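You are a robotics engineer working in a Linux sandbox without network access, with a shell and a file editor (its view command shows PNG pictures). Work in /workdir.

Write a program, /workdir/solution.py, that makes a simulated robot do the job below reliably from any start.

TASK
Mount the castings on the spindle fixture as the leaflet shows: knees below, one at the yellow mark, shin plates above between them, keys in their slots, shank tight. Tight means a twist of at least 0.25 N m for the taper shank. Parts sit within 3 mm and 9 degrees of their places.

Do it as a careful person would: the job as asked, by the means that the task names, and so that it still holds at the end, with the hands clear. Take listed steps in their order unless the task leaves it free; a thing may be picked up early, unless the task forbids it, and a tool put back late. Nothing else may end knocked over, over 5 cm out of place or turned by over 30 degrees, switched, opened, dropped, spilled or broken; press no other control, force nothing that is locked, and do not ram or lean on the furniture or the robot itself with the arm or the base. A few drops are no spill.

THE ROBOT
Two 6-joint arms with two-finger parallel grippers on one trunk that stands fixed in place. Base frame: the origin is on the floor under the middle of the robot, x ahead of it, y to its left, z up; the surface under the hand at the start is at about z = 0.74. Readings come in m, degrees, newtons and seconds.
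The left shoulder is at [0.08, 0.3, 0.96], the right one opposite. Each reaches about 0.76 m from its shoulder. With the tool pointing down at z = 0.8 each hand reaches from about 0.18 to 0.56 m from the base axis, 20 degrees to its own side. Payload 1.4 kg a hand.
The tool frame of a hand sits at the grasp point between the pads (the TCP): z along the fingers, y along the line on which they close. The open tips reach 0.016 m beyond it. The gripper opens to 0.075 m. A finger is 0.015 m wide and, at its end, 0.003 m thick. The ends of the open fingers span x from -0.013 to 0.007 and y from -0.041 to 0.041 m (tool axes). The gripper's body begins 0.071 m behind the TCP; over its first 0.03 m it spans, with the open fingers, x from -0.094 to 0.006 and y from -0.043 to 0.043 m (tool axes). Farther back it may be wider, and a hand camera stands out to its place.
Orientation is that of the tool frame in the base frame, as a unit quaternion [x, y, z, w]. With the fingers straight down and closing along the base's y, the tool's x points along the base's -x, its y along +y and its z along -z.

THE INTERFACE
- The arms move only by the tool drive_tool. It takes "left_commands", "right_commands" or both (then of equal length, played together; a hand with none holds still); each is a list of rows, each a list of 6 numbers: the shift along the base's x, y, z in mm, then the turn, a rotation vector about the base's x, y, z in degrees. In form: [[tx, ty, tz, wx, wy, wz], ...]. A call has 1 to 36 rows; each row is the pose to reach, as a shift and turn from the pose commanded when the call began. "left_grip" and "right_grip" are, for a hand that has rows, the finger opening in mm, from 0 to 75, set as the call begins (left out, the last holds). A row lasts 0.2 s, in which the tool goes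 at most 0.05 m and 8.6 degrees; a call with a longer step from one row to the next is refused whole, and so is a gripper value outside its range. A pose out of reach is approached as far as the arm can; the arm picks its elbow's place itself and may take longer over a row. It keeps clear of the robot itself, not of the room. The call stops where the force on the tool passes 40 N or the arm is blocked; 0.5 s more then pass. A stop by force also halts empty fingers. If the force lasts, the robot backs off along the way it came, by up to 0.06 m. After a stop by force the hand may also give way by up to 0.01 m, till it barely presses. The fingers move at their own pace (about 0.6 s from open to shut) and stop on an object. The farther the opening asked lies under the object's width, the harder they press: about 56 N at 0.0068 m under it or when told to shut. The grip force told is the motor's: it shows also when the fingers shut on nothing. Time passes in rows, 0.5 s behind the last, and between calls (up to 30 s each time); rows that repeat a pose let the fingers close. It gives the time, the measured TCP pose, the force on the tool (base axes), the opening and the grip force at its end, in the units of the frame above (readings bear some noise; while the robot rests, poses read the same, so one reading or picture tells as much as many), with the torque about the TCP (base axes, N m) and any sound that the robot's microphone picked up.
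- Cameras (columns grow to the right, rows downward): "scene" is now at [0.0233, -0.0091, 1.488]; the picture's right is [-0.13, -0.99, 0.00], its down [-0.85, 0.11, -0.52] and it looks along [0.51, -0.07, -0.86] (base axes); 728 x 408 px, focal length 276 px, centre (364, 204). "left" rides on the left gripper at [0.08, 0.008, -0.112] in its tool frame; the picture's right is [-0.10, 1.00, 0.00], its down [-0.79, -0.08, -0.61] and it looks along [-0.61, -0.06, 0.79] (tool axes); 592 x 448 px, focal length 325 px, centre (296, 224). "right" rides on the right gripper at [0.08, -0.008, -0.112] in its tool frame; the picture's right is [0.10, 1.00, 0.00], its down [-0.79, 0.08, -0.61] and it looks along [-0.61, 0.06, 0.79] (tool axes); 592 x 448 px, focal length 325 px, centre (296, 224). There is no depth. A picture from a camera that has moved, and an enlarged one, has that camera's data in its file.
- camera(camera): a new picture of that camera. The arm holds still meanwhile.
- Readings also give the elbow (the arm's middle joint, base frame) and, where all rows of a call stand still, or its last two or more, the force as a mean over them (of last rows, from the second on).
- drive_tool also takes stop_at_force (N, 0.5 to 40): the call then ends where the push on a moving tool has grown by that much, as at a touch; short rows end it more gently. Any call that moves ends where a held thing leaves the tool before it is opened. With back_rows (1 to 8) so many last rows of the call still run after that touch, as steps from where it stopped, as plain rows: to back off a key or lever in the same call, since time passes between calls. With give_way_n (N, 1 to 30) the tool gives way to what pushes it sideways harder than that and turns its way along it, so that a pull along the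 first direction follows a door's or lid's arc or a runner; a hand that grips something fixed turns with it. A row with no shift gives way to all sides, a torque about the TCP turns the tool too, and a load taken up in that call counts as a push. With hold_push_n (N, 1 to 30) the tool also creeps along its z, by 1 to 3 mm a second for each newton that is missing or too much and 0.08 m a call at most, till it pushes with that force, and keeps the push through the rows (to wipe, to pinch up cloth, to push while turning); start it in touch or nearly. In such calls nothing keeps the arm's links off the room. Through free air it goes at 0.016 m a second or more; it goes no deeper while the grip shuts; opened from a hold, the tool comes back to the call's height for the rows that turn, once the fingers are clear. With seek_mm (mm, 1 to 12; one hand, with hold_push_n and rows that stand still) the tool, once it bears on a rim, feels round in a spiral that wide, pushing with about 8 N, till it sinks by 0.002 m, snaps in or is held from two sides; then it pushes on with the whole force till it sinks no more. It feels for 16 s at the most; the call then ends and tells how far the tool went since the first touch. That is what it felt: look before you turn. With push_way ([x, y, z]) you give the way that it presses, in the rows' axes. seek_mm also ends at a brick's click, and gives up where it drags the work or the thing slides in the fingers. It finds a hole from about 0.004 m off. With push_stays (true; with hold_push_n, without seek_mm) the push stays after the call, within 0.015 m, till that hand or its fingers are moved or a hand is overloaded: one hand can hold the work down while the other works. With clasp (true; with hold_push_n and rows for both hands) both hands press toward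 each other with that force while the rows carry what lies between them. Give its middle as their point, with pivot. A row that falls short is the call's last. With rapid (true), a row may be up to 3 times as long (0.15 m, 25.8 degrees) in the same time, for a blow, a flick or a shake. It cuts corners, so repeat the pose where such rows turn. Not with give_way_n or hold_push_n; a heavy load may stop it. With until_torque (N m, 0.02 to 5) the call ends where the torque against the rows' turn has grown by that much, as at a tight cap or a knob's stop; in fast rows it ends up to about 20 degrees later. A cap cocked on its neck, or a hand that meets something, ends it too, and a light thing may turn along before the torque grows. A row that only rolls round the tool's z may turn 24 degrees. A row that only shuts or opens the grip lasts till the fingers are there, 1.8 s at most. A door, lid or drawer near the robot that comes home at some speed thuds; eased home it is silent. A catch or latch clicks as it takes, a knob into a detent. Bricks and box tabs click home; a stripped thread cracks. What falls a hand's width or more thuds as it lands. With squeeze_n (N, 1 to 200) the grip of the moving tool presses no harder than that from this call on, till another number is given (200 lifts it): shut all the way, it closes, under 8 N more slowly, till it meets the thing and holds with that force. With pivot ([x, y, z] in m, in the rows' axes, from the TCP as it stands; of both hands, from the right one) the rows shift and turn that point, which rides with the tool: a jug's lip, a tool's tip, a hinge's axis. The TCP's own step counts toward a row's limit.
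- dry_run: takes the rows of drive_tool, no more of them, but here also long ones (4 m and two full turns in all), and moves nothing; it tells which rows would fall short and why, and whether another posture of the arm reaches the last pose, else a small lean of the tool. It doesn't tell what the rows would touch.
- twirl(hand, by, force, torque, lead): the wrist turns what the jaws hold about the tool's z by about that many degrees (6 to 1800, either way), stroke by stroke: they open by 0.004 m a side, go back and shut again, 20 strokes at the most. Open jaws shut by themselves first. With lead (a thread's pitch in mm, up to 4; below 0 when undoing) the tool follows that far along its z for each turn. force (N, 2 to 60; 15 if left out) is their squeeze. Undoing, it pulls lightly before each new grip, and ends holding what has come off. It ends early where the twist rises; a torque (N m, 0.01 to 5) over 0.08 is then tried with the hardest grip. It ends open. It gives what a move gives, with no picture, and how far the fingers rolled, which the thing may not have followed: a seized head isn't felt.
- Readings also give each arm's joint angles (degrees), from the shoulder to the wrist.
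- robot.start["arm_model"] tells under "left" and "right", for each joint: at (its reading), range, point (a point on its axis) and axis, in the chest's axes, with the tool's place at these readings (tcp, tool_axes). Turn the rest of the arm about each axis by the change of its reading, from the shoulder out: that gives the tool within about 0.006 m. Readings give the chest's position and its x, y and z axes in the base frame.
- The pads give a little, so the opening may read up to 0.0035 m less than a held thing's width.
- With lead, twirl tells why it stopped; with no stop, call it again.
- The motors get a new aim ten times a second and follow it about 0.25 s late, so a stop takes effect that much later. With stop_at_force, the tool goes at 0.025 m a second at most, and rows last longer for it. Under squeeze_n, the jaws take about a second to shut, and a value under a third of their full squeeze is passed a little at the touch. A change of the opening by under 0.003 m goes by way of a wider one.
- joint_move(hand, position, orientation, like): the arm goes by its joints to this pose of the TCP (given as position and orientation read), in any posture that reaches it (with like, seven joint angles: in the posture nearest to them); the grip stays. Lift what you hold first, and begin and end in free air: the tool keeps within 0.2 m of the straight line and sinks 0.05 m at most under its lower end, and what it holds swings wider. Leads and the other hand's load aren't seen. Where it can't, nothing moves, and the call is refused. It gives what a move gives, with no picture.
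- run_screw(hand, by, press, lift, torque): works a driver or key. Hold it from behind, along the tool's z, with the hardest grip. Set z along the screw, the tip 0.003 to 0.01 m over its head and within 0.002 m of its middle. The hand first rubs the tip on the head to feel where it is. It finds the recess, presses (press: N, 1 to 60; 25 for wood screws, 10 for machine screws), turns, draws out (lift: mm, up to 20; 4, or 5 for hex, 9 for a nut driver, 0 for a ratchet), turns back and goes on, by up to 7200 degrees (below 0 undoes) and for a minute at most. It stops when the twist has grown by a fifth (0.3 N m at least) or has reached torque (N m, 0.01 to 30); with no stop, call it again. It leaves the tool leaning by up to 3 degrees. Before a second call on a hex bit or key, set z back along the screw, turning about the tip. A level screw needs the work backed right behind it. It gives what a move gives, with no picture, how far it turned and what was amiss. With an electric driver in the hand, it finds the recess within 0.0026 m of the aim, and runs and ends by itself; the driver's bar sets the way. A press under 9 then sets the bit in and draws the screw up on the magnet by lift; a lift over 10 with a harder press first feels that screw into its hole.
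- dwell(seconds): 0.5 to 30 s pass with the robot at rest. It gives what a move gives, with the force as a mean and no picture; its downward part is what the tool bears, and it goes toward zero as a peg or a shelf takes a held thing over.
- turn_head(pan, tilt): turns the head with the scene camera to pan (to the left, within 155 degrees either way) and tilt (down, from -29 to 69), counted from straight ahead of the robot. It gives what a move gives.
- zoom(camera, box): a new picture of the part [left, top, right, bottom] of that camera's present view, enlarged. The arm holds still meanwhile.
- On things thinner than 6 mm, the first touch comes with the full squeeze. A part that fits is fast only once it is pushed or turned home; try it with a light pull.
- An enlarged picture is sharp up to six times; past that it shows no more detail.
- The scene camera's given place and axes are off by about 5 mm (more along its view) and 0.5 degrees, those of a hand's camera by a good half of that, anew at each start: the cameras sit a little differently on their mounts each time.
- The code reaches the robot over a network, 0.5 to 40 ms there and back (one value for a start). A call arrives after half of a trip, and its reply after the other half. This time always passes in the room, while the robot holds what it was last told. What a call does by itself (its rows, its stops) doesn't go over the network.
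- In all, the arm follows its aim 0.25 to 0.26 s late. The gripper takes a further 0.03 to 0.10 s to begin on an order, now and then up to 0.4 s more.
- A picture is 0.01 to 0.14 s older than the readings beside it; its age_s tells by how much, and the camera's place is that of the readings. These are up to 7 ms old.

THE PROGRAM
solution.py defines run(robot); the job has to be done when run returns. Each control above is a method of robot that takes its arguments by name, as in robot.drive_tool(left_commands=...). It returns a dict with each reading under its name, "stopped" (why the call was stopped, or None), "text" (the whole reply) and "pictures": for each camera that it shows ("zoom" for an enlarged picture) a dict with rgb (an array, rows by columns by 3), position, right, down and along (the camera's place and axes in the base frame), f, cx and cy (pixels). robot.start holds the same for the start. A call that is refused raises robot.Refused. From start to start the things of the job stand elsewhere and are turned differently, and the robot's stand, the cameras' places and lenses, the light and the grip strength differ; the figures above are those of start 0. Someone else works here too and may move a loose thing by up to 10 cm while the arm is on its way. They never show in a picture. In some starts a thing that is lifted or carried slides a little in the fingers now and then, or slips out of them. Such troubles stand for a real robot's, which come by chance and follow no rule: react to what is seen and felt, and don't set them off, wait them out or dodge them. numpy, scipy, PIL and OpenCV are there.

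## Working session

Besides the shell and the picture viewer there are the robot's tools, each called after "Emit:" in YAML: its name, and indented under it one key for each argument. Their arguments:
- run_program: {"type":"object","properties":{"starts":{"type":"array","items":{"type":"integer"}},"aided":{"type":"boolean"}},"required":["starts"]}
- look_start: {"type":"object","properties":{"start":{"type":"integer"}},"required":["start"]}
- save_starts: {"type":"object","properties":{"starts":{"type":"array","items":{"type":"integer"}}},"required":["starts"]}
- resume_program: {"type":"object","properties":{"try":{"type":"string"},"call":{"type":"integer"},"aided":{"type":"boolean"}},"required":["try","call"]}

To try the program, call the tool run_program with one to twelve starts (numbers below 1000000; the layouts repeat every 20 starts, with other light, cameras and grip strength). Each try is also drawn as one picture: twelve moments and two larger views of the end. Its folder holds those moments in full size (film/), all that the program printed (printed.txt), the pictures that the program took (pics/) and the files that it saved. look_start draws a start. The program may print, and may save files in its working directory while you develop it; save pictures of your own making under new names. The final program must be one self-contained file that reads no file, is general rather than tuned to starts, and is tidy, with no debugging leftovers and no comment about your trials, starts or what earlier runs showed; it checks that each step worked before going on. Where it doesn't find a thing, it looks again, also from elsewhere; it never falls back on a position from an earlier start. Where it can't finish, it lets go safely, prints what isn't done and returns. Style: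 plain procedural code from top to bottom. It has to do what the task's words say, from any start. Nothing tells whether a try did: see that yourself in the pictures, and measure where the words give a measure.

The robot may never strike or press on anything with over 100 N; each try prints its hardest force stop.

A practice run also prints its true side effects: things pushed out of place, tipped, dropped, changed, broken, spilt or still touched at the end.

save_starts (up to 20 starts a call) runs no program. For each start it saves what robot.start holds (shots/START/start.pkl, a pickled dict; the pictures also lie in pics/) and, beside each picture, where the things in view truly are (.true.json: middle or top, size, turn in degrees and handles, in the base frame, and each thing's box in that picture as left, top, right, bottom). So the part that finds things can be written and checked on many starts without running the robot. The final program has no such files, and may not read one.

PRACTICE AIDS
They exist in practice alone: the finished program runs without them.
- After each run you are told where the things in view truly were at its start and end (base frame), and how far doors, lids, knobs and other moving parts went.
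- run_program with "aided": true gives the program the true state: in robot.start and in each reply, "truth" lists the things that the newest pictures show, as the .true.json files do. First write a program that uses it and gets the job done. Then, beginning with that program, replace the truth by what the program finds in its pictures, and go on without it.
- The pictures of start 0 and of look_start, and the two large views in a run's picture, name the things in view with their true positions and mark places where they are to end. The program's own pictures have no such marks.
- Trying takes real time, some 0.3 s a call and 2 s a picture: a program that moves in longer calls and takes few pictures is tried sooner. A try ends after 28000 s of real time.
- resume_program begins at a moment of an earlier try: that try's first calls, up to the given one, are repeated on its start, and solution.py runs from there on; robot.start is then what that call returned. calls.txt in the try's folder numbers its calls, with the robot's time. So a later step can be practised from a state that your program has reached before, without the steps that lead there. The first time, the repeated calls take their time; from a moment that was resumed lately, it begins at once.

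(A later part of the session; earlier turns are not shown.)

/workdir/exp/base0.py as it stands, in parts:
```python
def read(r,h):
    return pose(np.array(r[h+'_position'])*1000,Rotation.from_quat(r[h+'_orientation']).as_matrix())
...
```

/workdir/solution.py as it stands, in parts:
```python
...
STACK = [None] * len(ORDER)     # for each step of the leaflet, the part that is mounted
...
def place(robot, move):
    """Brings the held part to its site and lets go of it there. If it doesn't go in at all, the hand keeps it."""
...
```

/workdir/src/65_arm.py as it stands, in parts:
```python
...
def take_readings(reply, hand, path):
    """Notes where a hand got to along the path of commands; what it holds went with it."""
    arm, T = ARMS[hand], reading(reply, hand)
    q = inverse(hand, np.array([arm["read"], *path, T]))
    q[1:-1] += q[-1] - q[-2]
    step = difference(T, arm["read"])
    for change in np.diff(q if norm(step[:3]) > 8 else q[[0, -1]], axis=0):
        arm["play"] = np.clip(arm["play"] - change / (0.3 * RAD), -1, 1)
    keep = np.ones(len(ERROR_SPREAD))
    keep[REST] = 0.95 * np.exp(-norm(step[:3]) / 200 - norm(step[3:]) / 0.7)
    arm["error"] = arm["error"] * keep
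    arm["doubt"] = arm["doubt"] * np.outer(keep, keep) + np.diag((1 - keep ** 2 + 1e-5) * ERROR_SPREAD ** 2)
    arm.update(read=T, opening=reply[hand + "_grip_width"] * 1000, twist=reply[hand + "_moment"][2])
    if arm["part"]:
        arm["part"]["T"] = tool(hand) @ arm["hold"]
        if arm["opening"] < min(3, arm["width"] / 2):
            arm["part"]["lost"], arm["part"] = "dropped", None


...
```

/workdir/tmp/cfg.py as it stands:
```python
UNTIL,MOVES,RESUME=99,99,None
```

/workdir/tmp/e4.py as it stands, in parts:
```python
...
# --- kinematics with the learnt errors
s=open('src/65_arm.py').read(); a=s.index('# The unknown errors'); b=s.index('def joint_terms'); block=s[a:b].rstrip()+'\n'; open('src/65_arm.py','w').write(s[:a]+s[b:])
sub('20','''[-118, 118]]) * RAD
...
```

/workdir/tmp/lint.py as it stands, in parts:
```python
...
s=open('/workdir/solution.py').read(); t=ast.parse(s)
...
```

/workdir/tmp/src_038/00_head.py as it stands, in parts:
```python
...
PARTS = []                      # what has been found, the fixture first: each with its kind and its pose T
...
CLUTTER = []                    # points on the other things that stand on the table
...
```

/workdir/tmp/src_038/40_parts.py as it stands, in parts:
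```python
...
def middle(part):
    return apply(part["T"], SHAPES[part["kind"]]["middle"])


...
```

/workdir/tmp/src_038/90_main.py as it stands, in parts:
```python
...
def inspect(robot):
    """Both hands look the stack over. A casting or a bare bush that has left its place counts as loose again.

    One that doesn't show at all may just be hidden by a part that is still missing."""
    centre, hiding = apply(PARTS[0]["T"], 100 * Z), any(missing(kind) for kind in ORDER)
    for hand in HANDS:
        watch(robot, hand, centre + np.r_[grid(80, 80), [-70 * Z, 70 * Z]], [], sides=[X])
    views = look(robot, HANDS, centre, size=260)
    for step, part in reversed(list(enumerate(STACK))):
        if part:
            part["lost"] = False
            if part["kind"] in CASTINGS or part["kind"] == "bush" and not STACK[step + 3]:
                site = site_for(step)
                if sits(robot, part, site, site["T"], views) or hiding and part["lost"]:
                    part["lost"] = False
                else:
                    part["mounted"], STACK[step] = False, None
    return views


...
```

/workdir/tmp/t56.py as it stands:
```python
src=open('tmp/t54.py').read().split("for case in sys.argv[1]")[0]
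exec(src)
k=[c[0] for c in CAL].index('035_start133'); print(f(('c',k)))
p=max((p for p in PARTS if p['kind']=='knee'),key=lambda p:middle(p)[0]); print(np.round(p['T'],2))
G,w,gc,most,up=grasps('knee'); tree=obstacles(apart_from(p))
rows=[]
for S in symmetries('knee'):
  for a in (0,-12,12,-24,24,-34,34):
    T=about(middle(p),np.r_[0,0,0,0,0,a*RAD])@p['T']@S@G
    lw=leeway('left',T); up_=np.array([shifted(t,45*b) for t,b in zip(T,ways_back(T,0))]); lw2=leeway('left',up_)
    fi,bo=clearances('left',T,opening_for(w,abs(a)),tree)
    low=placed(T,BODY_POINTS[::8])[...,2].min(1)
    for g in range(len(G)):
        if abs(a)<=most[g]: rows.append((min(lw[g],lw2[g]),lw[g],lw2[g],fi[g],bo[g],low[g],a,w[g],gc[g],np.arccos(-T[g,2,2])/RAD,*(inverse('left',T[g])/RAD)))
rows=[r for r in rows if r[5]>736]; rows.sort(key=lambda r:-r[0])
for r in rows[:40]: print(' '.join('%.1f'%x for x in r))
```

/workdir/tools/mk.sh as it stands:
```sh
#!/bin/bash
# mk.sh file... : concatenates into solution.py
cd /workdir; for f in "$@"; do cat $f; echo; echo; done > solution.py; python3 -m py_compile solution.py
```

```bash
cd /workdir && sed -i 's/if r\[5\]>736\]/if r[5]>738 and r[3]>0]/' tmp/t56.py && timeout 300 python3 -u tmp/t56.py | head -46 | tail -41
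```

```text
 [  0.     0.     0.     1.  ]]
7.9 7.9 8.1 20.0 1.1 746.6 -34.0 50.6 4.0 62.4 -0.1 73.7 54.3 -10.1 98.5 4.4
4.6 4.6 4.8 20.0 0.9 746.6 -24.0 50.6 4.0 62.4 2.3 76.0 49.1 -5.7 109.4 10.5
3.7 3.7 3.7 20.0 1.2 747.8 -34.0 50.6 0.0 57.4 -0.2 75.9 48.3 -1.3 98.0 5.1
2.0 2.3 2.0 20.0 0.9 751.1 -24.0 50.6 3.0 57.4 2.3 76.4 46.1 2.1 108.4 12.2
0.1 0.1 0.6 20.0 1.1 740.6 -12.0 50.6 2.0 62.4 5.6 79.1 42.9 1.2 122.5 19.3
-1.2 -0.4 -1.2 20.0 1.2 759.4 -34.0 50.6 4.0 57.4 -0.3 76.8 43.8 2.4 97.9 5.0
-1.6 -1.6 -1.6 20.0 0.9 747.8 -24.0 50.6 0.0 57.4 2.1 78.7 42.1 3.7 108.2 12.1
-7.5 -7.5 -7.5 20.0 20.0 845.5 0.0 50.6 0.0 2.4 -3.3 85.2 13.8 79.2 91.6 40.3
-7.5 -7.5 -7.5 20.0 20.0 843.1 0.0 50.6 0.0 12.4 -1.6 84.8 13.8 72.2 98.3 41.4
-7.5 -7.5 -7.5 20.0 20.0 837.8 0.0 50.6 0.0 22.4 0.2 84.9 13.8 64.8 105.4 41.6
-7.5 -7.5 -7.5 20.0 20.0 813.4 0.0 50.6 0.0 32.4 2.1 85.7 13.8 56.6 112.6 40.8
-7.5 -7.5 -7.5 20.0 20.0 787.6 0.0 50.6 0.0 42.4 4.0 87.3 13.8 47.3 119.9 38.9
-7.5 -7.5 -7.5 20.0 9.3 774.3 0.0 50.6 0.0 47.4 4.9 88.4 13.8 42.1 123.5 37.4
-7.5 -7.5 -7.5 20.0 1.4 761.0 0.0 50.6 0.0 52.4 5.7 89.7 13.8 36.3 127.0 35.4
-7.5 -7.5 -7.5 20.0 1.2 747.8 0.0 50.6 0.0 57.4 6.6 91.3 13.8 30.0 130.4 32.8
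-7.5 -7.5 -7.5 20.0 20.0 852.6 0.0 50.6 3.0 2.4 -3.3 84.6 13.8 79.8 91.6 40.3
-7.5 -7.5 -7.5 20.0 20.0 850.0 0.0 50.6 3.0 12.4 -1.6 84.2 13.8 72.8 98.3 41.4
-7.5 -7.5 -7.5 20.0 20.0 844.2 0.0 50.6 3.0 22.4 0.3 84.3 13.8 65.4 105.4 41.7
-7.5 -7.5 -7.5 20.0 20.0 819.2 0.0 50.6 3.0 32.4 2.2 85.2 13.8 57.3 112.7 41.0
-7.5 -7.5 -7.5 20.0 20.0 792.5 0.0 50.6 3.0 42.4 4.2 86.8 13.8 48.0 120.0 39.1
-7.5 -7.5 -7.5 20.0 14.3 778.8 0.0 50.6 3.0 47.4 5.1 87.9 13.8 42.7 123.7 37.6
-7.5 -7.5 -7.5 20.0 0.7 765.0 0.0 50.6 3.0 52.4 6.1 89.3 13.8 36.9 127.2 35.7
-7.5 -7.5 -7.5 20.0 1.2 751.1 0.0 50.6 3.0 57.4 6.9 90.9 13.8 30.5 130.6 33.2
-7.5 -7.5 -7.5 20.0 20.0 848.1 0.0 50.6 4.0 2.4 -4.0 85.1 13.8 79.4 91.6 39.6
-7.5 -7.5 -7.5 20.0 20.0 847.9 0.0 50.6 4.0 12.4 -2.3 84.5 13.8 72.4 98.2 40.6
-7.5 -7.5 -7.5 20.0 20.0 844.6 0.0 50.6 4.0 22.4 -0.5 84.4 13.8 65.1 105.2 40.9
-7.5 -7.5 -7.5 20.0 20.0 822.0 0.0 50.6 4.0 32.4 1.4 85.0 13.8 57.1 112.3 40.2
-7.5 -7.5 -7.5 20.0 20.0 797.6 0.0 50.6 4.0 42.4 3.3 86.3 13.8 48.0 119.6 38.3
-7.5 -7.5 -7.5 20.0 20.0 785.0 0.0 50.6 4.0 47.4 4.3 87.3 13.8 42.8 123.2 36.8
-7.5 -7.5 -7.5 20.0 8.0 772.2 0.0 50.6 4.0 52.4 5.2 88.6 13.8 37.2 126.7 34.9
-7.5 -7.5 -7.5 20.0 0.9 759.4 0.0 50.6 4.0 57.4 6.1 90.1 13.8 30.9 130.1 32.4
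-7.5 -7.5 -7.5 20.0 1.4 746.6 0.0 50.6 4.0 62.4 7.0 91.8 13.8 23.9 133.3 29.4
-7.5 -7.5 -7.5 1.7 -2.8 824.1 0.0 10.0 2.0 2.4 -5.1 87.0 13.8 77.3 91.6 38.5
-7.5 -7.5 -7.5 20.0 1.4 751.8 0.0 50.6 2.0 62.4 6.3 91.3 13.8 24.0 132.8 28.8
-7.5 -7.5 -7.5 20.0 20.0 857.8 0.0 50.6 2.0 2.4 -3.8 84.3 13.8 80.1 91.6 39.8
-7.5 -7.5 -7.5 20.0 20.0 854.0 0.0 50.6 2.0 17.4 -1.4 83.7 13.8 69.5 101.7 40.9
-7.5 -7.5 -7.5 20.0 20.0 827.6 0.0 50.6 2.0 32.4 1.3 84.5 13.8 57.6 112.3 40.0
-7.5 -7.5 -7.5 20.0 20.0 789.9 0.0 50.6 2.0 47.4 3.9 86.9 13.8 43.1 122.9 36.4
-7.5 -7.5 -7.5 20.0 0.9 740.6 0.0 50.6 2.0 62.4 7.9 92.4 13.8 23.8 134.0 30.2
-7.5 -7.5 -7.5 20.0 20.0 846.5 0.0 50.6 2.0 2.4 -2.7 85.0 13.8 79.4 91.6 40.9
```

```bash
cd /workdir && cat >> tmp/t56.py <<'E'
print('clutter')
for c in CLUTTER: print(np.round(c.min(0)),np.round(c.max(0)),len(c))
for q in PARTS: print(q['kind'],np.round(middle(q)),q.get('mounted'))
E
timeout 300 python3 -u tmp/t56.py | tail -30; ls runs/037_start175 | head -20; ls runs/037_start175/film | head -3
```

```text
-7.5 -7.5 -7.5 1.7 -2.8 824.1 0.0 10.0 2.0 2.4 -5.1 87.0 13.8 77.3 91.6 38.5
-7.5 -7.5 -7.5 20.0 1.4 751.8 0.0 50.6 2.0 62.4 6.3 91.3 13.8 24.0 132.8 28.8
-7.5 -7.5 -7.5 20.0 20.0 857.8 0.0 50.6 2.0 2.4 -3.8 84.3 13.8 80.1 91.6 39.8
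-7.5 -7.5 -7.5 20.0 20.0 854.0 0.0 50.6 2.0 17.4 -1.4 83.7 13.8 69.5 101.7 40.9
-7.5 -7.5 -7.5 20.0 20.0 827.6 0.0 50.6 2.0 32.4 1.3 84.5 13.8 57.6 112.3 40.0
-7.5 -7.5 -7.5 20.0 20.0 789.9 0.0 50.6 2.0 47.4 3.9 86.9 13.8 43.1 122.9 36.4
-7.5 -7.5 -7.5 20.0 0.9 740.6 0.0 50.6 2.0 62.4 7.9 92.4 13.8 23.8 134.0 30.2
-7.5 -7.5 -7.5 20.0 20.0 846.5 0.0 50.6 2.0 2.4 -2.7 85.0 13.8 79.4 91.6 40.9
clutter
[ 720. -652.  740.] [962. 552. 938.] 5576
fixture [505.  -1. 837.] True
tray [579. 299. 753.] None
deck [ 495. -449.  752.] None
flange [ 347. -476.  744.] None
shank [ 327. -339.  765.] None
collar [355. -68. 751.] None
spacer [ 410. -135.  772.] None
shin [560. 207. 771.] None
shin [540. 290. 771.] None
shin [521. 374. 771.] None
knee [541.  58. 817.] True
knee [540. -63. 817.] True
bush [435. 387. 757.] None
bush [540.  58. 789.] True
bush [311. 208. 757.] None
bush [436.  -1. 788.] True
bush [373. 171. 757.] None
bush [539. -62. 789.] True
knee [771. 325. 760.] None
deck [512.  10. 781.] True
calls.txt
film
film.png
log.pkl
log.txt
pics
printed.txt
solution.py
state107.pkl
state128.pkl
state153.pkl
state183.pkl
state205.pkl
state228.pkl
state251.pkl
state258.pkl
state286.pkl
state32.pkl
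state329.pkl
state34.pkl
00_0s.png
01_60s.png
02_131s.png
```

```bash
cd /workdir && ls runs | tail -16; ls runs/038_start8147; sed -n '1,6p;100,104p' runs/038_start8147/calls.txt | cut -c1-260; grep -c -i thud runs/038_*/calls.txt; cat tools/final.py; cat tools/b.sh
```

```text
037_start176
037_start178
037_start179
038_start1000
038_start10189
038_start11210
038_start12231
038_start2021
038_start3042
038_start4063
038_start5084
038_start6105
038_start7126
038_start8147
038_start9168
039_start3042
calls.txt
film
film.png
pics
printed.txt
solution.py
1 1.2 s turn_head
2 4.8 s drive_tool
3 8.4 s drive_tool
4 8.4 s zoom
5 8.5 s zoom
6 8.5 s zoom
100 212.0 s drive_tool
101 213.0 s drive_tool
102 213.9 s drive_tool
103 215.3 s drive_tool
104 220.8 s drive_tool
runs/038_start1000/calls.txt:0
runs/038_start10189/calls.txt:0
runs/038_start11210/calls.txt:0
runs/038_start12231/calls.txt:0
runs/038_start2021/calls.txt:0
runs/038_start3042/calls.txt:0
runs/038_start4063/calls.txt:0
runs/038_start5084/calls.txt:0
runs/038_start6105/calls.txt:0
runs/038_start7126/calls.txt:0
runs/038_start8147/calls.txt:0
runs/038_start9168/calls.txt:0
# builds the final solution.py: no logs
import glob,re,ast
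out=[]
for f in sorted(glob.glob('/workdir/src/*.py')):
    L=[l for l in open(f).read().strip('\n').split('\n') if not re.match(r'\s*(if .*: )?log\(|\s*checkpoint\(|.*# dev$',l)]
    out.append('\n'.join(L))
s='\n\n\n'.join(out)+'\n'; ast.parse(s); assert 'log(' not in s.replace('np.log2(','')
open('/workdir/solution.py','w').write(s); print(len(s.split('\n')),'lines')
#!/bin/bash
# b.sh UNTIL MOVES [rundir call] : dev build
cd /workdir; R=None; [ -n "$3" ] && R="('/workdir/runs/$3/state$4.pkl',$4)"
echo "UNTIL,MOVES,RESUME=$1,$2,$R" > tmp/cfg.py; rm -f STOP
tools/mk.sh src/*.py tmp/cfg.py exp/devrun.py $5
```

```bash
cd /workdir && cat src/70_look.py src/85_screw.py
```

```text
# ---------------------------------------------------------------- looking

def camera_pose(picture):
    axes = np.array([picture["right"], picture["down"], picture["along"]]).T
    return pose(np.array(picture["position"]) * 1000, Rotation.from_matrix(axes).as_matrix())


def view_of(picture, T, hands=()):
    return dict(rgb=picture["rgb"], f=picture["f"], centre=np.array([picture["cx"], picture["cy"]]) - 0.5, T=T, hands=list(hands), levels={})


def start_arm(robot, hand):
    """Sets up a hand's state; the fingers in its own picture tell how its camera is mounted."""
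    T, picture = reading(robot.start, hand), robot.start["pictures"][hand]
    view, opening = view_of(picture, inv(T) @ camera_pose(picture)), robot.start[hand + "_grip_width"] * 1000
    fingers, upper, fits = gripper_things(np.eye(4), opening)[:2], dict(view, rgb=view["rgb"][:330], levels={}), []
    for depth in (-10, -5, 0, 5, 10):
        D = pose(depth * view["T"][:3, 2])
        D = search(reduced(upper, 1), moved(D, fingers), 12)[0] @ D
        E, share, _ = align([upper], moved(D, fingers), spread(4, 4, 0.05, 0.05), scales=(1.2, 0.6, 0.3, 0.3))
        fits.append((share, E @ D))
    share, D = max(fits, key=lambda fit: fit[0])
    log("mount", hand, share, D[:3, 3])
    ARMS[hand] = dict(read=T, command=T, aim=T, sent=inverse(hand, T), trim=np.zeros(6), lead=np.zeros(6), play=np.zeros(6),
                      opening=opening, part=None, lens=view, mount=inv(D) @ view["T"])
    forget_errors(hand)


def aim(view, hand):
    view.update(T=tool(hand) @ ARMS[hand]["mount"], hands=[thing for each in HANDS for thing in gripper_things(tool(each), ARMS[each]["opening"])])
    return view


def snap(robot, hand, point, size):
    """A picture from a hand's camera that spans so many mm round the point."""
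    lens = aim(ARMS[hand]["lens"], hand)
    frame = np.array(lens["rgb"].shape[1::-1])
    half = frame / 2 * np.clip(lens["f"] * size / norm(point - lens["T"][:3, 3]) / frame[1], 1 / 6, 0.999)
    centre = np.clip(project(lens, point), half, frame - half)
    return aim(view_of(robot.zoom(camera=hand, box=np.r_[centre - half, centre + half].tolist())["pictures"]["zoom"], None), hand)


def take_bearings(view, hand, landmarks, rough=False):
    """Learns the arm's errors from where the landmarks show in its camera's view (a Kalman step). False if they don't show.

    If they fit poorly and none of them can have been moved, it trusts less what it has learnt so far, and seeks them more widely."""
    arm, A = ARMS[hand], error_effect(hand)
    shapes, others = things(landmarks), things(apart_from(*landmarks))
    points = outline(view, shapes, others + view["hands"], 1000)[0]
    if len(points) < 40:
        return True
    centre, plenty = np.median(points, 0), len(points) > 400
    least, best, shown = 0.34 if plenty else 0.45, None, False
    A[:3] += np.cross(A[3:].T, centre - tool(hand)[:3, 3]).T
    for distrust in (0, 0.003, 0.1) if plenty and all(part.get("mounted") for part in landmarks) else (0,):
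        doubt = arm["doubt"] + distrust * np.diag(ERROR_SPREAD ** 2)
        S = A @ doubt @ A.T
        reach = 3 * np.sqrt(np.trace(S[:3, :3]))
        D = search(reduced(view, level_for(view, centre, 1.3)), shapes, reach, others + view["hands"])[0] if reach > 9 else np.eye(4)
        first = np.linalg.solve(np.linalg.cholesky(S), S[:, :3] @ np.linalg.solve(S[:3, :3], D[:3, 3]))
        scales = (4, 2.6, 1.3, 1.3, 0.6, 0.3)[0 if rough else 1 if distrust else 3:]
        D, share, firm = align([view], shapes, np.linalg.cholesky(S), others, centre, scales, first)
        log("bearings", hand, share, apply(D, centre) - centre, rotvec(D) / RAD, "reach", reach, len(points))
        shown |= share > 0.3
        if share > max(least, 0.43 if distrust else 0):
            least, best = share + 0.04, (doubt, S, np.r_[apply(D, centre) - centre, rotvec(D)], firm)
        if share > 0.46:
            break
    if best:
        doubt, S, change, firm = best
        firm = np.linalg.solve(np.eye(6) + firm @ (S + spread(0.2, 0.2, 0.1, 0.1) ** 2), firm) * (not rough)
        arm["error"] = arm["error"] - doubt @ A.T @ np.linalg.solve(S, change)
        arm["doubt"] = doubt - doubt @ A.T @ (firm + firm.T) / 2 @ A @ doubt
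        aim(view, hand)
        if arm["part"]:
            arm["part"]["T"] = tool(hand) @ arm["hold"]
    return shown


def measure(views, part, doubt, reach=0, centre=None, guesses=()):
    """Corrects a part's pose from the views; False if they don't show it there.

    Unless it fits amply well, the guesses at how it may have moved are tried too."""
    others, least, fits = things(apart_from(part)), SEEN[part["kind"]], []
    for guess in (np.eye(4), *guesses):
        shapes = moved(guess, things([part]))
        shifts = [search(reduced(view, level_for(view, middle(part), 0.8)), shapes, reach, others + view["hands"])[0] for view in views if reach]
        for D in [np.eye(4)] + [D for D in shifts if norm(D[:3, 3]) > 2]:
            E, share, _ = align(views, moved(D, shapes), doubt, others, centre, (1.2, 0.6, 0.3, 0.3))
            fits.append((share, E @ D @ guess))
        share, D = max(fits, key=lambda fit: fit[0])
        if share > least + 0.12:
            break
    log("measure", part["kind"], share, apply(D, middle(part)) - middle(part), rotvec(D) / RAD, views=views, part=part, D=D)
    if share > least:
        part["T"] = D @ part["T"]
    return share > least


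def looking_pose(point, way, slope, distance):
    """The tool pose in which its camera looks past the fingers at the point, in that direction and so steeply down."""
    T = turn(Z, way) @ turn(Y, 105 + slope)
    return shifted(T, point - distance * rot(Z * way * RAD) @ rot(Y * slope * RAD) @ X - apply(T, (80, 0, -112)))


def watch(robot, hand, points, others, keep_off=(), sides=(), distances=(330, 400, 470)):
    """Puts a hand where its camera sees the points past the other things, and not along the given directions.

    It keeps off the other arm, also in the given poses of that arm's tool."""
    centre, now = points.mean(0), tool(hand)
    tools = np.array([now] + [looking_pose(centre, *each) for each in itertools.product(range(-120, 121, 10), (20, 30, 40, 52), distances)])
    tree = obstacles(PARTS, *(arm_points(other(hand), T) for T in (tool(other(hand)), *keep_off)))
    costs = 2 * shortfall(leeway(hand, tools), 3, 15)
    k = np.flatnonzero(np.isfinite(costs))
    costs[k] += 3 * shortfall(np.minimum(*clearances(hand, tools[k], 75, tree, 80)), 42, 80)
    for k in np.flatnonzero(np.isfinite(costs)):
        lens = dict(ARMS[hand]["lens"], T=tools[k] @ ARMS[hand]["mount"])
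        ray = centre - lens["T"][:3, 3]
        lost = hidden(lens["T"][:3, 3], points - 14 * unit(ray), others + gripper_things(tools[k], 75)) | ~inside(lens, project(lens, points), 25)
        costs[k] += 6 * lost.mean() + norm(ray) / 200 + norm(tools[k, :3, 3] - now[:3, 3]) / 1000 + 0.4 * (k > 0)
        costs[k] += max([4 * (unit(ray) @ side) ** (2 * len(sides) ** 2) for side in sides], default=0)
    log("watch", hand, costs.min(), costs[0])
    for k in costs.argsort()[:min(np.isfinite(costs).sum(), 30)]:
        if k == 0:
            return
        if arms_gap(hand, route(hand, tools[k], 75)).min() > min(35, arms_gap(hand, now) - 3):
            travel(robot, hand, tools[k], 75)
            return
    park(robot, hand)


def park(robot, hand):
    """Swings a hand aside, out of the head camera's view of the table."""
    T = turn(Z, -72 * SIDE[hand], (170, -620 * SIDE[hand], 1000)) @ turn(Y, 160)
    if norm(difference(T, tool(hand))[:3]) > 40:
        travel(robot, hand, T)


def make_way(robot, hand, T, further=()):
    """Sends the other hand aside if it is in this one's way to T, or of its further poses."""
    if arms_gap(hand, np.array([T, *further])).min() < 40 or arms_gap(hand, route(hand, T)).min() < 35:
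        park(robot, other(hand))


def overview(robot):
    """An enlarged view of the whole table from the head, with the hands aside."""
    for hand in HANDS:
        park(robot, hand)
    picture = robot.start["pictures"]["scene"]
    frame = np.array(picture["rgb"].shape[1::-1])
    size = frame * picture["f"] / 1200
    corners = [frame / 2 + size * (i, j) for j in (-1, 0) for i in (-1.5, -0.5, 0.5)]
    tiles = [robot.zoom(camera="scene", box=np.r_[corner, corner + size].tolist())["pictures"]["zoom"] for corner in corners]
    view = stitched([view_of(tile, camera_pose(tile)) for tile in tiles])
    return view | (PARTS[0]["head"] if PARTS else regions(reduced(view, 1)))


def find_fixture(robot):
    """Finds the fixture and its yellow mark. As it stands level on the table, it tells how the head camera truly sits."""
    for pan, tilt in ((0, 58), (0, 54), (12, 60), (-12, 60)):
        robot.turn_head(pan=pan, tilt=tilt)
        view = overview(robot)
        for fixture in find(view, "fixture", 1, []):
            seen = align([view], things([fixture]), spread(5, 8, 0.7, 1), scales=(1.3, 0.7, 0.7))[0] @ fixture["T"]
            level = turn(Z, np.arctan2(seen[1, 0], seen[0, 0]) / RAD, on_level(view, project(view, seen[None, :3, 3]), TABLE)[0])
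            view["T"] = level @ inv(seen) @ view["T"]
            PARTS.append(dict(kind="fixture", T=level, mounted=True, head={key: view[key] for key in ("T", "table", "foreign")}))
            CLUTTER.append(clutter(view))
            return view
    return None


def missing(kind):
    return COUNT[kind] - sum(part["kind"] == kind for part in PARTS)


def survey(robot, view=None, doubted=None):
    """Checks the loose parts from the head camera, and finds those that stand elsewhere now, except of a doubted kind."""
    view = view or overview(robot)
    PARTS[:] = [part for part in PARTS if part.get("mounted") or not part.get("lost")]
    for part in [part for part in PARTS if not part.get("mounted")]:
        others = apart_from(part)
        if hidden(view["T"][:3, 3], outline(view, things([part]), (), 200)[0], things(others)).mean() < 0.5:
            if align([view], things([part]), spread(2, 0.3, 0.2, 3), things(others), scales=(1.3, 0.7, 0.7))[1] < SEEN[part["kind"]]:
                PARTS[:] = others
    for kind in COUNT:
        PARTS.extend(find(view, kind, missing(kind) * (kind != doubted), PARTS))
    log("survey", [(kind, missing(kind)) for kind in COUNT if missing(kind)], views=[view])
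    return view


def wide_view(robot, hand, spot, sides=()):
    """A hand's view of the surroundings of a spot, from another side than those given."""
    park(robot, other(hand))
    watch(robot, hand, grid(25, 25) + spot, things(PARTS), (), sides, (260, 320, 400))
    view = snap(robot, hand, spot, 450)
    take_bearings(view, hand, PARTS)
    return view


def close_views(robot, spot, size):
    """Views of a spot from three sides, by the nearer hand; of the whole stack by both."""
    near, views = HANDS[int(spot[1] < 0)], []
    for hand in (near, near, other(near) if norm(spot[:2] - PARTS[0]["T"][:2, 3]) < 5 else near):
        wide_view(robot, hand, spot, [unit(spot - view["T"][:3, 3]) for view in views])
        views.append(snap(robot, hand, spot, size))
    return views


def hiding_places(robot, view, kind):
    """Where a missing part may be: at what the overview leaves unexplained, on the stack, or behind it."""
    places, stack = spots(view, kind, PARTS)[:8], apply(PARTS[0]["T"], (75 if STACK[0] and not STACK[DECKS[1]] else 130) * Z)
    yield from places[:1] + [stack] * any(STACK)
    if places:
        fits = matches([view], kind, places, PARTS, attitudes(kind, False) + attitudes(kind, True))
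        yield from [np.r_[middle(fit)[:2], places[0][2]] for k, fit in enumerate(fits)
                    if all(norm(middle(fit) - middle(better)) > 30 for better in fits[:k])][:2]
    behind = PARTS[0]["T"][:3, 3] + (70, 0, 20)
    for hand in HANDS:
        seen = spots(wide_view(robot, hand, behind, [X]), kind, PARTS)
        yield from [spot for spot in seen if norm(spot - behind) < 150 and norm(np.concatenate(CLUTTER) - spot).min() > 25][:2]
    yield from places[1:5] + [stack]


def way_round(views, part, lead=0):
    """The part's pose, or one that is half a turn from it and looks much alike, if that explains more edges by the given lead."""
    shape, others, fits = SHAPES[part["kind"]], things(apart_from(part)), []
    for axis, bonus in ((0 * Z, lead), (Z if part["kind"] in CASTINGS else X, 0)):
        T = part["T"] @ about(shape["middle"] * Z, np.r_[0, 0, 0, np.pi * axis])
        D, share, _ = align(views, [(shape, T)], spread(1.5, 1.5, 2, 2), others, scales=(1.2, 0.6, 0.3, 0.3))
        edges = sum(len(outline(view, [(shape, D @ T)], others + view["hands"], 3000)[0]) for view in views)
        fits.append(((share - 0.35) * edges + bonus, D @ T))
    log("NOTE way round" if fits[1][0] > fits[0][0] - lead else "way round", part["kind"], *[fit[0] for fit in fits])
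    return max(fits, key=lambda fit: fit[0])[1]


def hunt(robot, view, kind):
    """Looks closely at place after place for a missing part, standing or fallen, until it shows clearly. Failing that, a fair fit will do."""
    visited, best = [], dict(score=SEEN[kind] + 0.04)
    for spot in hiding_places(robot, view, kind):
        if all(norm(spot - before) > 20 for before in visited):
            visited.append(spot)
            views = close_views(robot, spot, 2 * SHAPES[kind]["radius"] + (170 if spot[2] > TABLE + ALOFT else 90))
            part = max((matches(views, kind, [spot], PARTS, attitudes(kind, fallen))[0] for fallen in (False, True)), key=lambda fit: fit["score"])
            part["T"] = way_round(views, part)
            log("NOTE hunt", kind, spot, part["score"], middle(part), part["T"][2, 2], views=views)
            if part["score"] > best["score"] and measure(views, part, spread(2, 2, 3, 3)):
                best = part
            if best["score"] > (0.45 if kind == "knee" else 0.52):
                break
    if "T" in best:
        PARTS.append(best)
    return "T" in best


def find_missing(robot, view):
    for kind in COUNT:
        while missing(kind) and kind != "tray" and hunt(robot, view, kind):
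            pass


def calibrate(robot, hand):
    """Looks at the fixture from a few sides to learn the arm's errors. It begins anew if the views don't agree."""
    centre, fixed = PARTS[0]["T"][:3, 3] + 40 * Z, [part for part in PARTS if part.get("mounted")]
    bearing = np.arctan2(*(centre - ROOT[hand])[1::-1]) / RAD
    park(robot, other(hand))
    for aside in (0, 6, -6):
        forget_errors(hand)
        corrections = []
        for way, steepest in ((45, 50), (0, 50), (20, 35)):
            tools = np.array([looking_pose(centre, bearing + aside + SIDE[hand] * way, slope, 380) for slope in range(steepest, 24, -5)])
            travel(robot, hand, tools[leeway(hand, tools).clip(max=12).argmax()], 75)
            view, before = snap(robot, hand, centre, 400), tool(hand)
            shown = take_bearings(view, hand, fixed, rough=True) and take_bearings(view, hand, PARTS)
            corrections.append(norm(difference(tool(hand), before)[:3]) if shown else np.inf)
        log("NOTE calibrate" if max(corrections[1:]) > 8 else "calibrate", hand, *corrections)
        if max(corrections[1:]) < 12:
            break
    park(robot, hand)


# ---------------------------------------------------------------- screwing the shank down

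SHANK_SEAT = 176
TIGHT = 0.5     # N m as read: the 0.25 that are asked for, the friction of the wrist, and a margin


def longest_stroke(shank, hands, choice):
    """The hand and the grasp, with their turns about the shank, that turn it farthest clockwise at one go."""
    tree, turns = obstacles(apart_from(shank)), np.array([turn(Z, -a) for a in range(0, 720, 5)])
    best = hands[0], choice[0], turns[:0]
    for hand, G in itertools.product(hands, choice):
        good = stroke_costs(hand, pose(shank["T"][:3, 3]) @ turns @ G, np.full(len(turns), 62), 45, tree) < 2
        for ok, indices in itertools.groupby(range(len(turns)), good.__getitem__):
            stroke = turns[list(indices)]
            if ok and len(stroke) > len(best[2]):
                best = hand, G, stroke
    return best


def start_thread(robot, hand):
    """Turns the shank that has just been set on back, and then forward into its thread."""
    arm = ARMS[hand]
    _, G, turns = longest_stroke(arm["part"], [hand], [inv(arm["hold"])])
    tools = pose(apply(PARTS[0]["T"], (arm["part"]["T"][2, 3] - TABLE) * Z)) @ turns @ G
    log("NOTE start thread", len(tools))
    if len(tools):
        make_way(robot, hand, tool(hand), [*tools, *pose(45 * Z) @ tools])
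        glide(robot, hand, tools[nearest(tools, tool(hand))::-1], 8, press=3.5)
        glide(robot, hand, tools, 8, press=3.5)


def one_stroke(robot, hand, tools, press):
    """One stroke on the shank, in short steps. It tells if all went well, and if the shank withstood the torque through two steps.

    The hand lets go while it still twists forward, so that it can't spring back and loosen the shank."""
    arm, firm, well = ARMS[hand], 0, True
    if not glide(robot, hand, tools[nearest(tools, tool(hand))::-1], 8):
        return False, False
    settle(robot, hand, tools[0], 3, 3)
    log("grip", difference(tool(hand), tools[0]) / (1, 1, 1, RAD, RAD, RAD))
    if norm(difference(tools[0], tool(hand))[:3]) > 7:
        return False, False
    set_grip(robot, hand, 0)
    while well and len(tools) and firm < 2:
        step, tools = np.split(tools, [1 if firm else 3])
        well = 28 < arm["opening"] < 45 and glide(robot, hand, step, 8, press=press)
        firm = firm + 1 if well and arm["twist"] > TIGHT else 0
        if arm["twist"] > 0.2: log("NOTE twist", arm["twist"])
    glide(robot, hand, step[-1:] if well else [tool(hand)], 8, 68)
    return well, firm == 2


def screw_down(robot, hand, grips):
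    """Works the shank through the grips, stroke by stroke, watched by the other hand.

    True once it is at its seat and has withstood the torque in two strokes running; False if the strokes bring it no farther."""
    shank = STACK[-1]
    tools, heights, firm, well = pose(shank["T"][:3, 3]) @ grips, [shank["T"][2, 3] - TABLE], 0, True
    hover = shifted(tools[len(tools) // 2], 45 * Z)
    make_way(robot, hand, hover)
    if not travel(robot, hand, hover, 68):
        return False
    around = things(apart_from(shank)) + gripper_things(tools[-1], 68)
    watch(robot, other(hand), apply(shank["T"], grid(15, 15) + 8 * Z), around, [*tools[::4], *pose(60 * Z) @ tools[::4]])
    look(robot, [hand], middle(shank), shank)
    settle(robot, hand, hover, 3, 2)
    while well and firm < 2 and (len(heights) < 8 or heights[-1] < heights[-8] - 1):
        well, withstood = one_stroke(robot, hand, pose(shank["T"][:3, 3]) @ grips, 3 * (heights[-1] > SHANK_SEAT + 6))
        measure(look(robot, HANDS, middle(shank), shank), shank, spread(0.3, 1.5, 0.5, 0.01), guesses=[pose(z * Z) for z in (-3, 3, -6)])
        heights.append(shank["T"][2, 3] - TABLE)
        log("height", heights[-1])
        shank["T"] = pose(apply(PARTS[0]["T"], heights[-1] * Z))
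        firm = firm + 1 if withstood else 0
    glide(robot, hand, [shifted(tool(hand), 45 * Z)], 10)
    return firm == 2 and heights[-1] < SHANK_SEAT + 2.5


def tighten(robot):
    """Screws the shank tight. If a hand doesn't manage, the other takes over, and the strokes get shorter."""
    hands, (choice, *_, upright) = HANDS, grasps("shank")
    for cut in (0, 1, 4, 4):
        hand, G, turns = longest_stroke(STACK[-1], hands, choice[upright & (choice[:, 2, 2] < -0.3)])
        log("NOTE stroke", hand, len(turns), np.arccos(-G[2, 2]) / RAD, G[2, 0])
        if len(turns) > 2 * cut + 8 and screw_down(robot, hand, turns[cut:len(turns) - cut] @ G):
            return True
        hands = [other(hand)]
    return False
```

```bash
cd /workdir && python3 - <<'E'
p='src/65_arm.py'; s=open(p).read()
a='''            arm["part"]["lost"], arm["part"] = "dropped", None
'''
b='''            print("A", arm["part"]["kind"], "has slipped out of the fingers.")
'''+a
assert s.count(a)==1; open(p,'w').write(s.replace(a,b))
p='src/90_main.py'; s=open(p).read()
a='''                    part["mounted"], STACK[step] = False, None
'''
b='''                    print("A", part["kind"], "has left its place.")
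'''+a
assert s.count(a)==1; open(p,'w').write(s.replace(a,b))
E
python3 tools/final.py && python3 tmp/lint.py | grep -v shadows | head; rm -rf tmp/src_040; cp -r src tmp/src_040; cp solution.py tmp/final_040.py; grep -n "print(" solution.py
```

```text
2060 lines
unused top ['run']
156 4
1074:            print("A", arm["part"]["kind"], "has slipped out of the fingers.")
1962:                    print("A", part["kind"], "has left its place.")
2040:            print("Nothing is done: the fixture wasn't found.")
2048:        print("The robot refused to go on:", refusal)
2055:        print("Not mounted:", ", ".join(kind for kind, part in zip(ORDER, STACK) if not part))
2057:        print("Not done: the shank isn't tight.")
2059:        print("Done: all parts are mounted and the shank is tight.")
```

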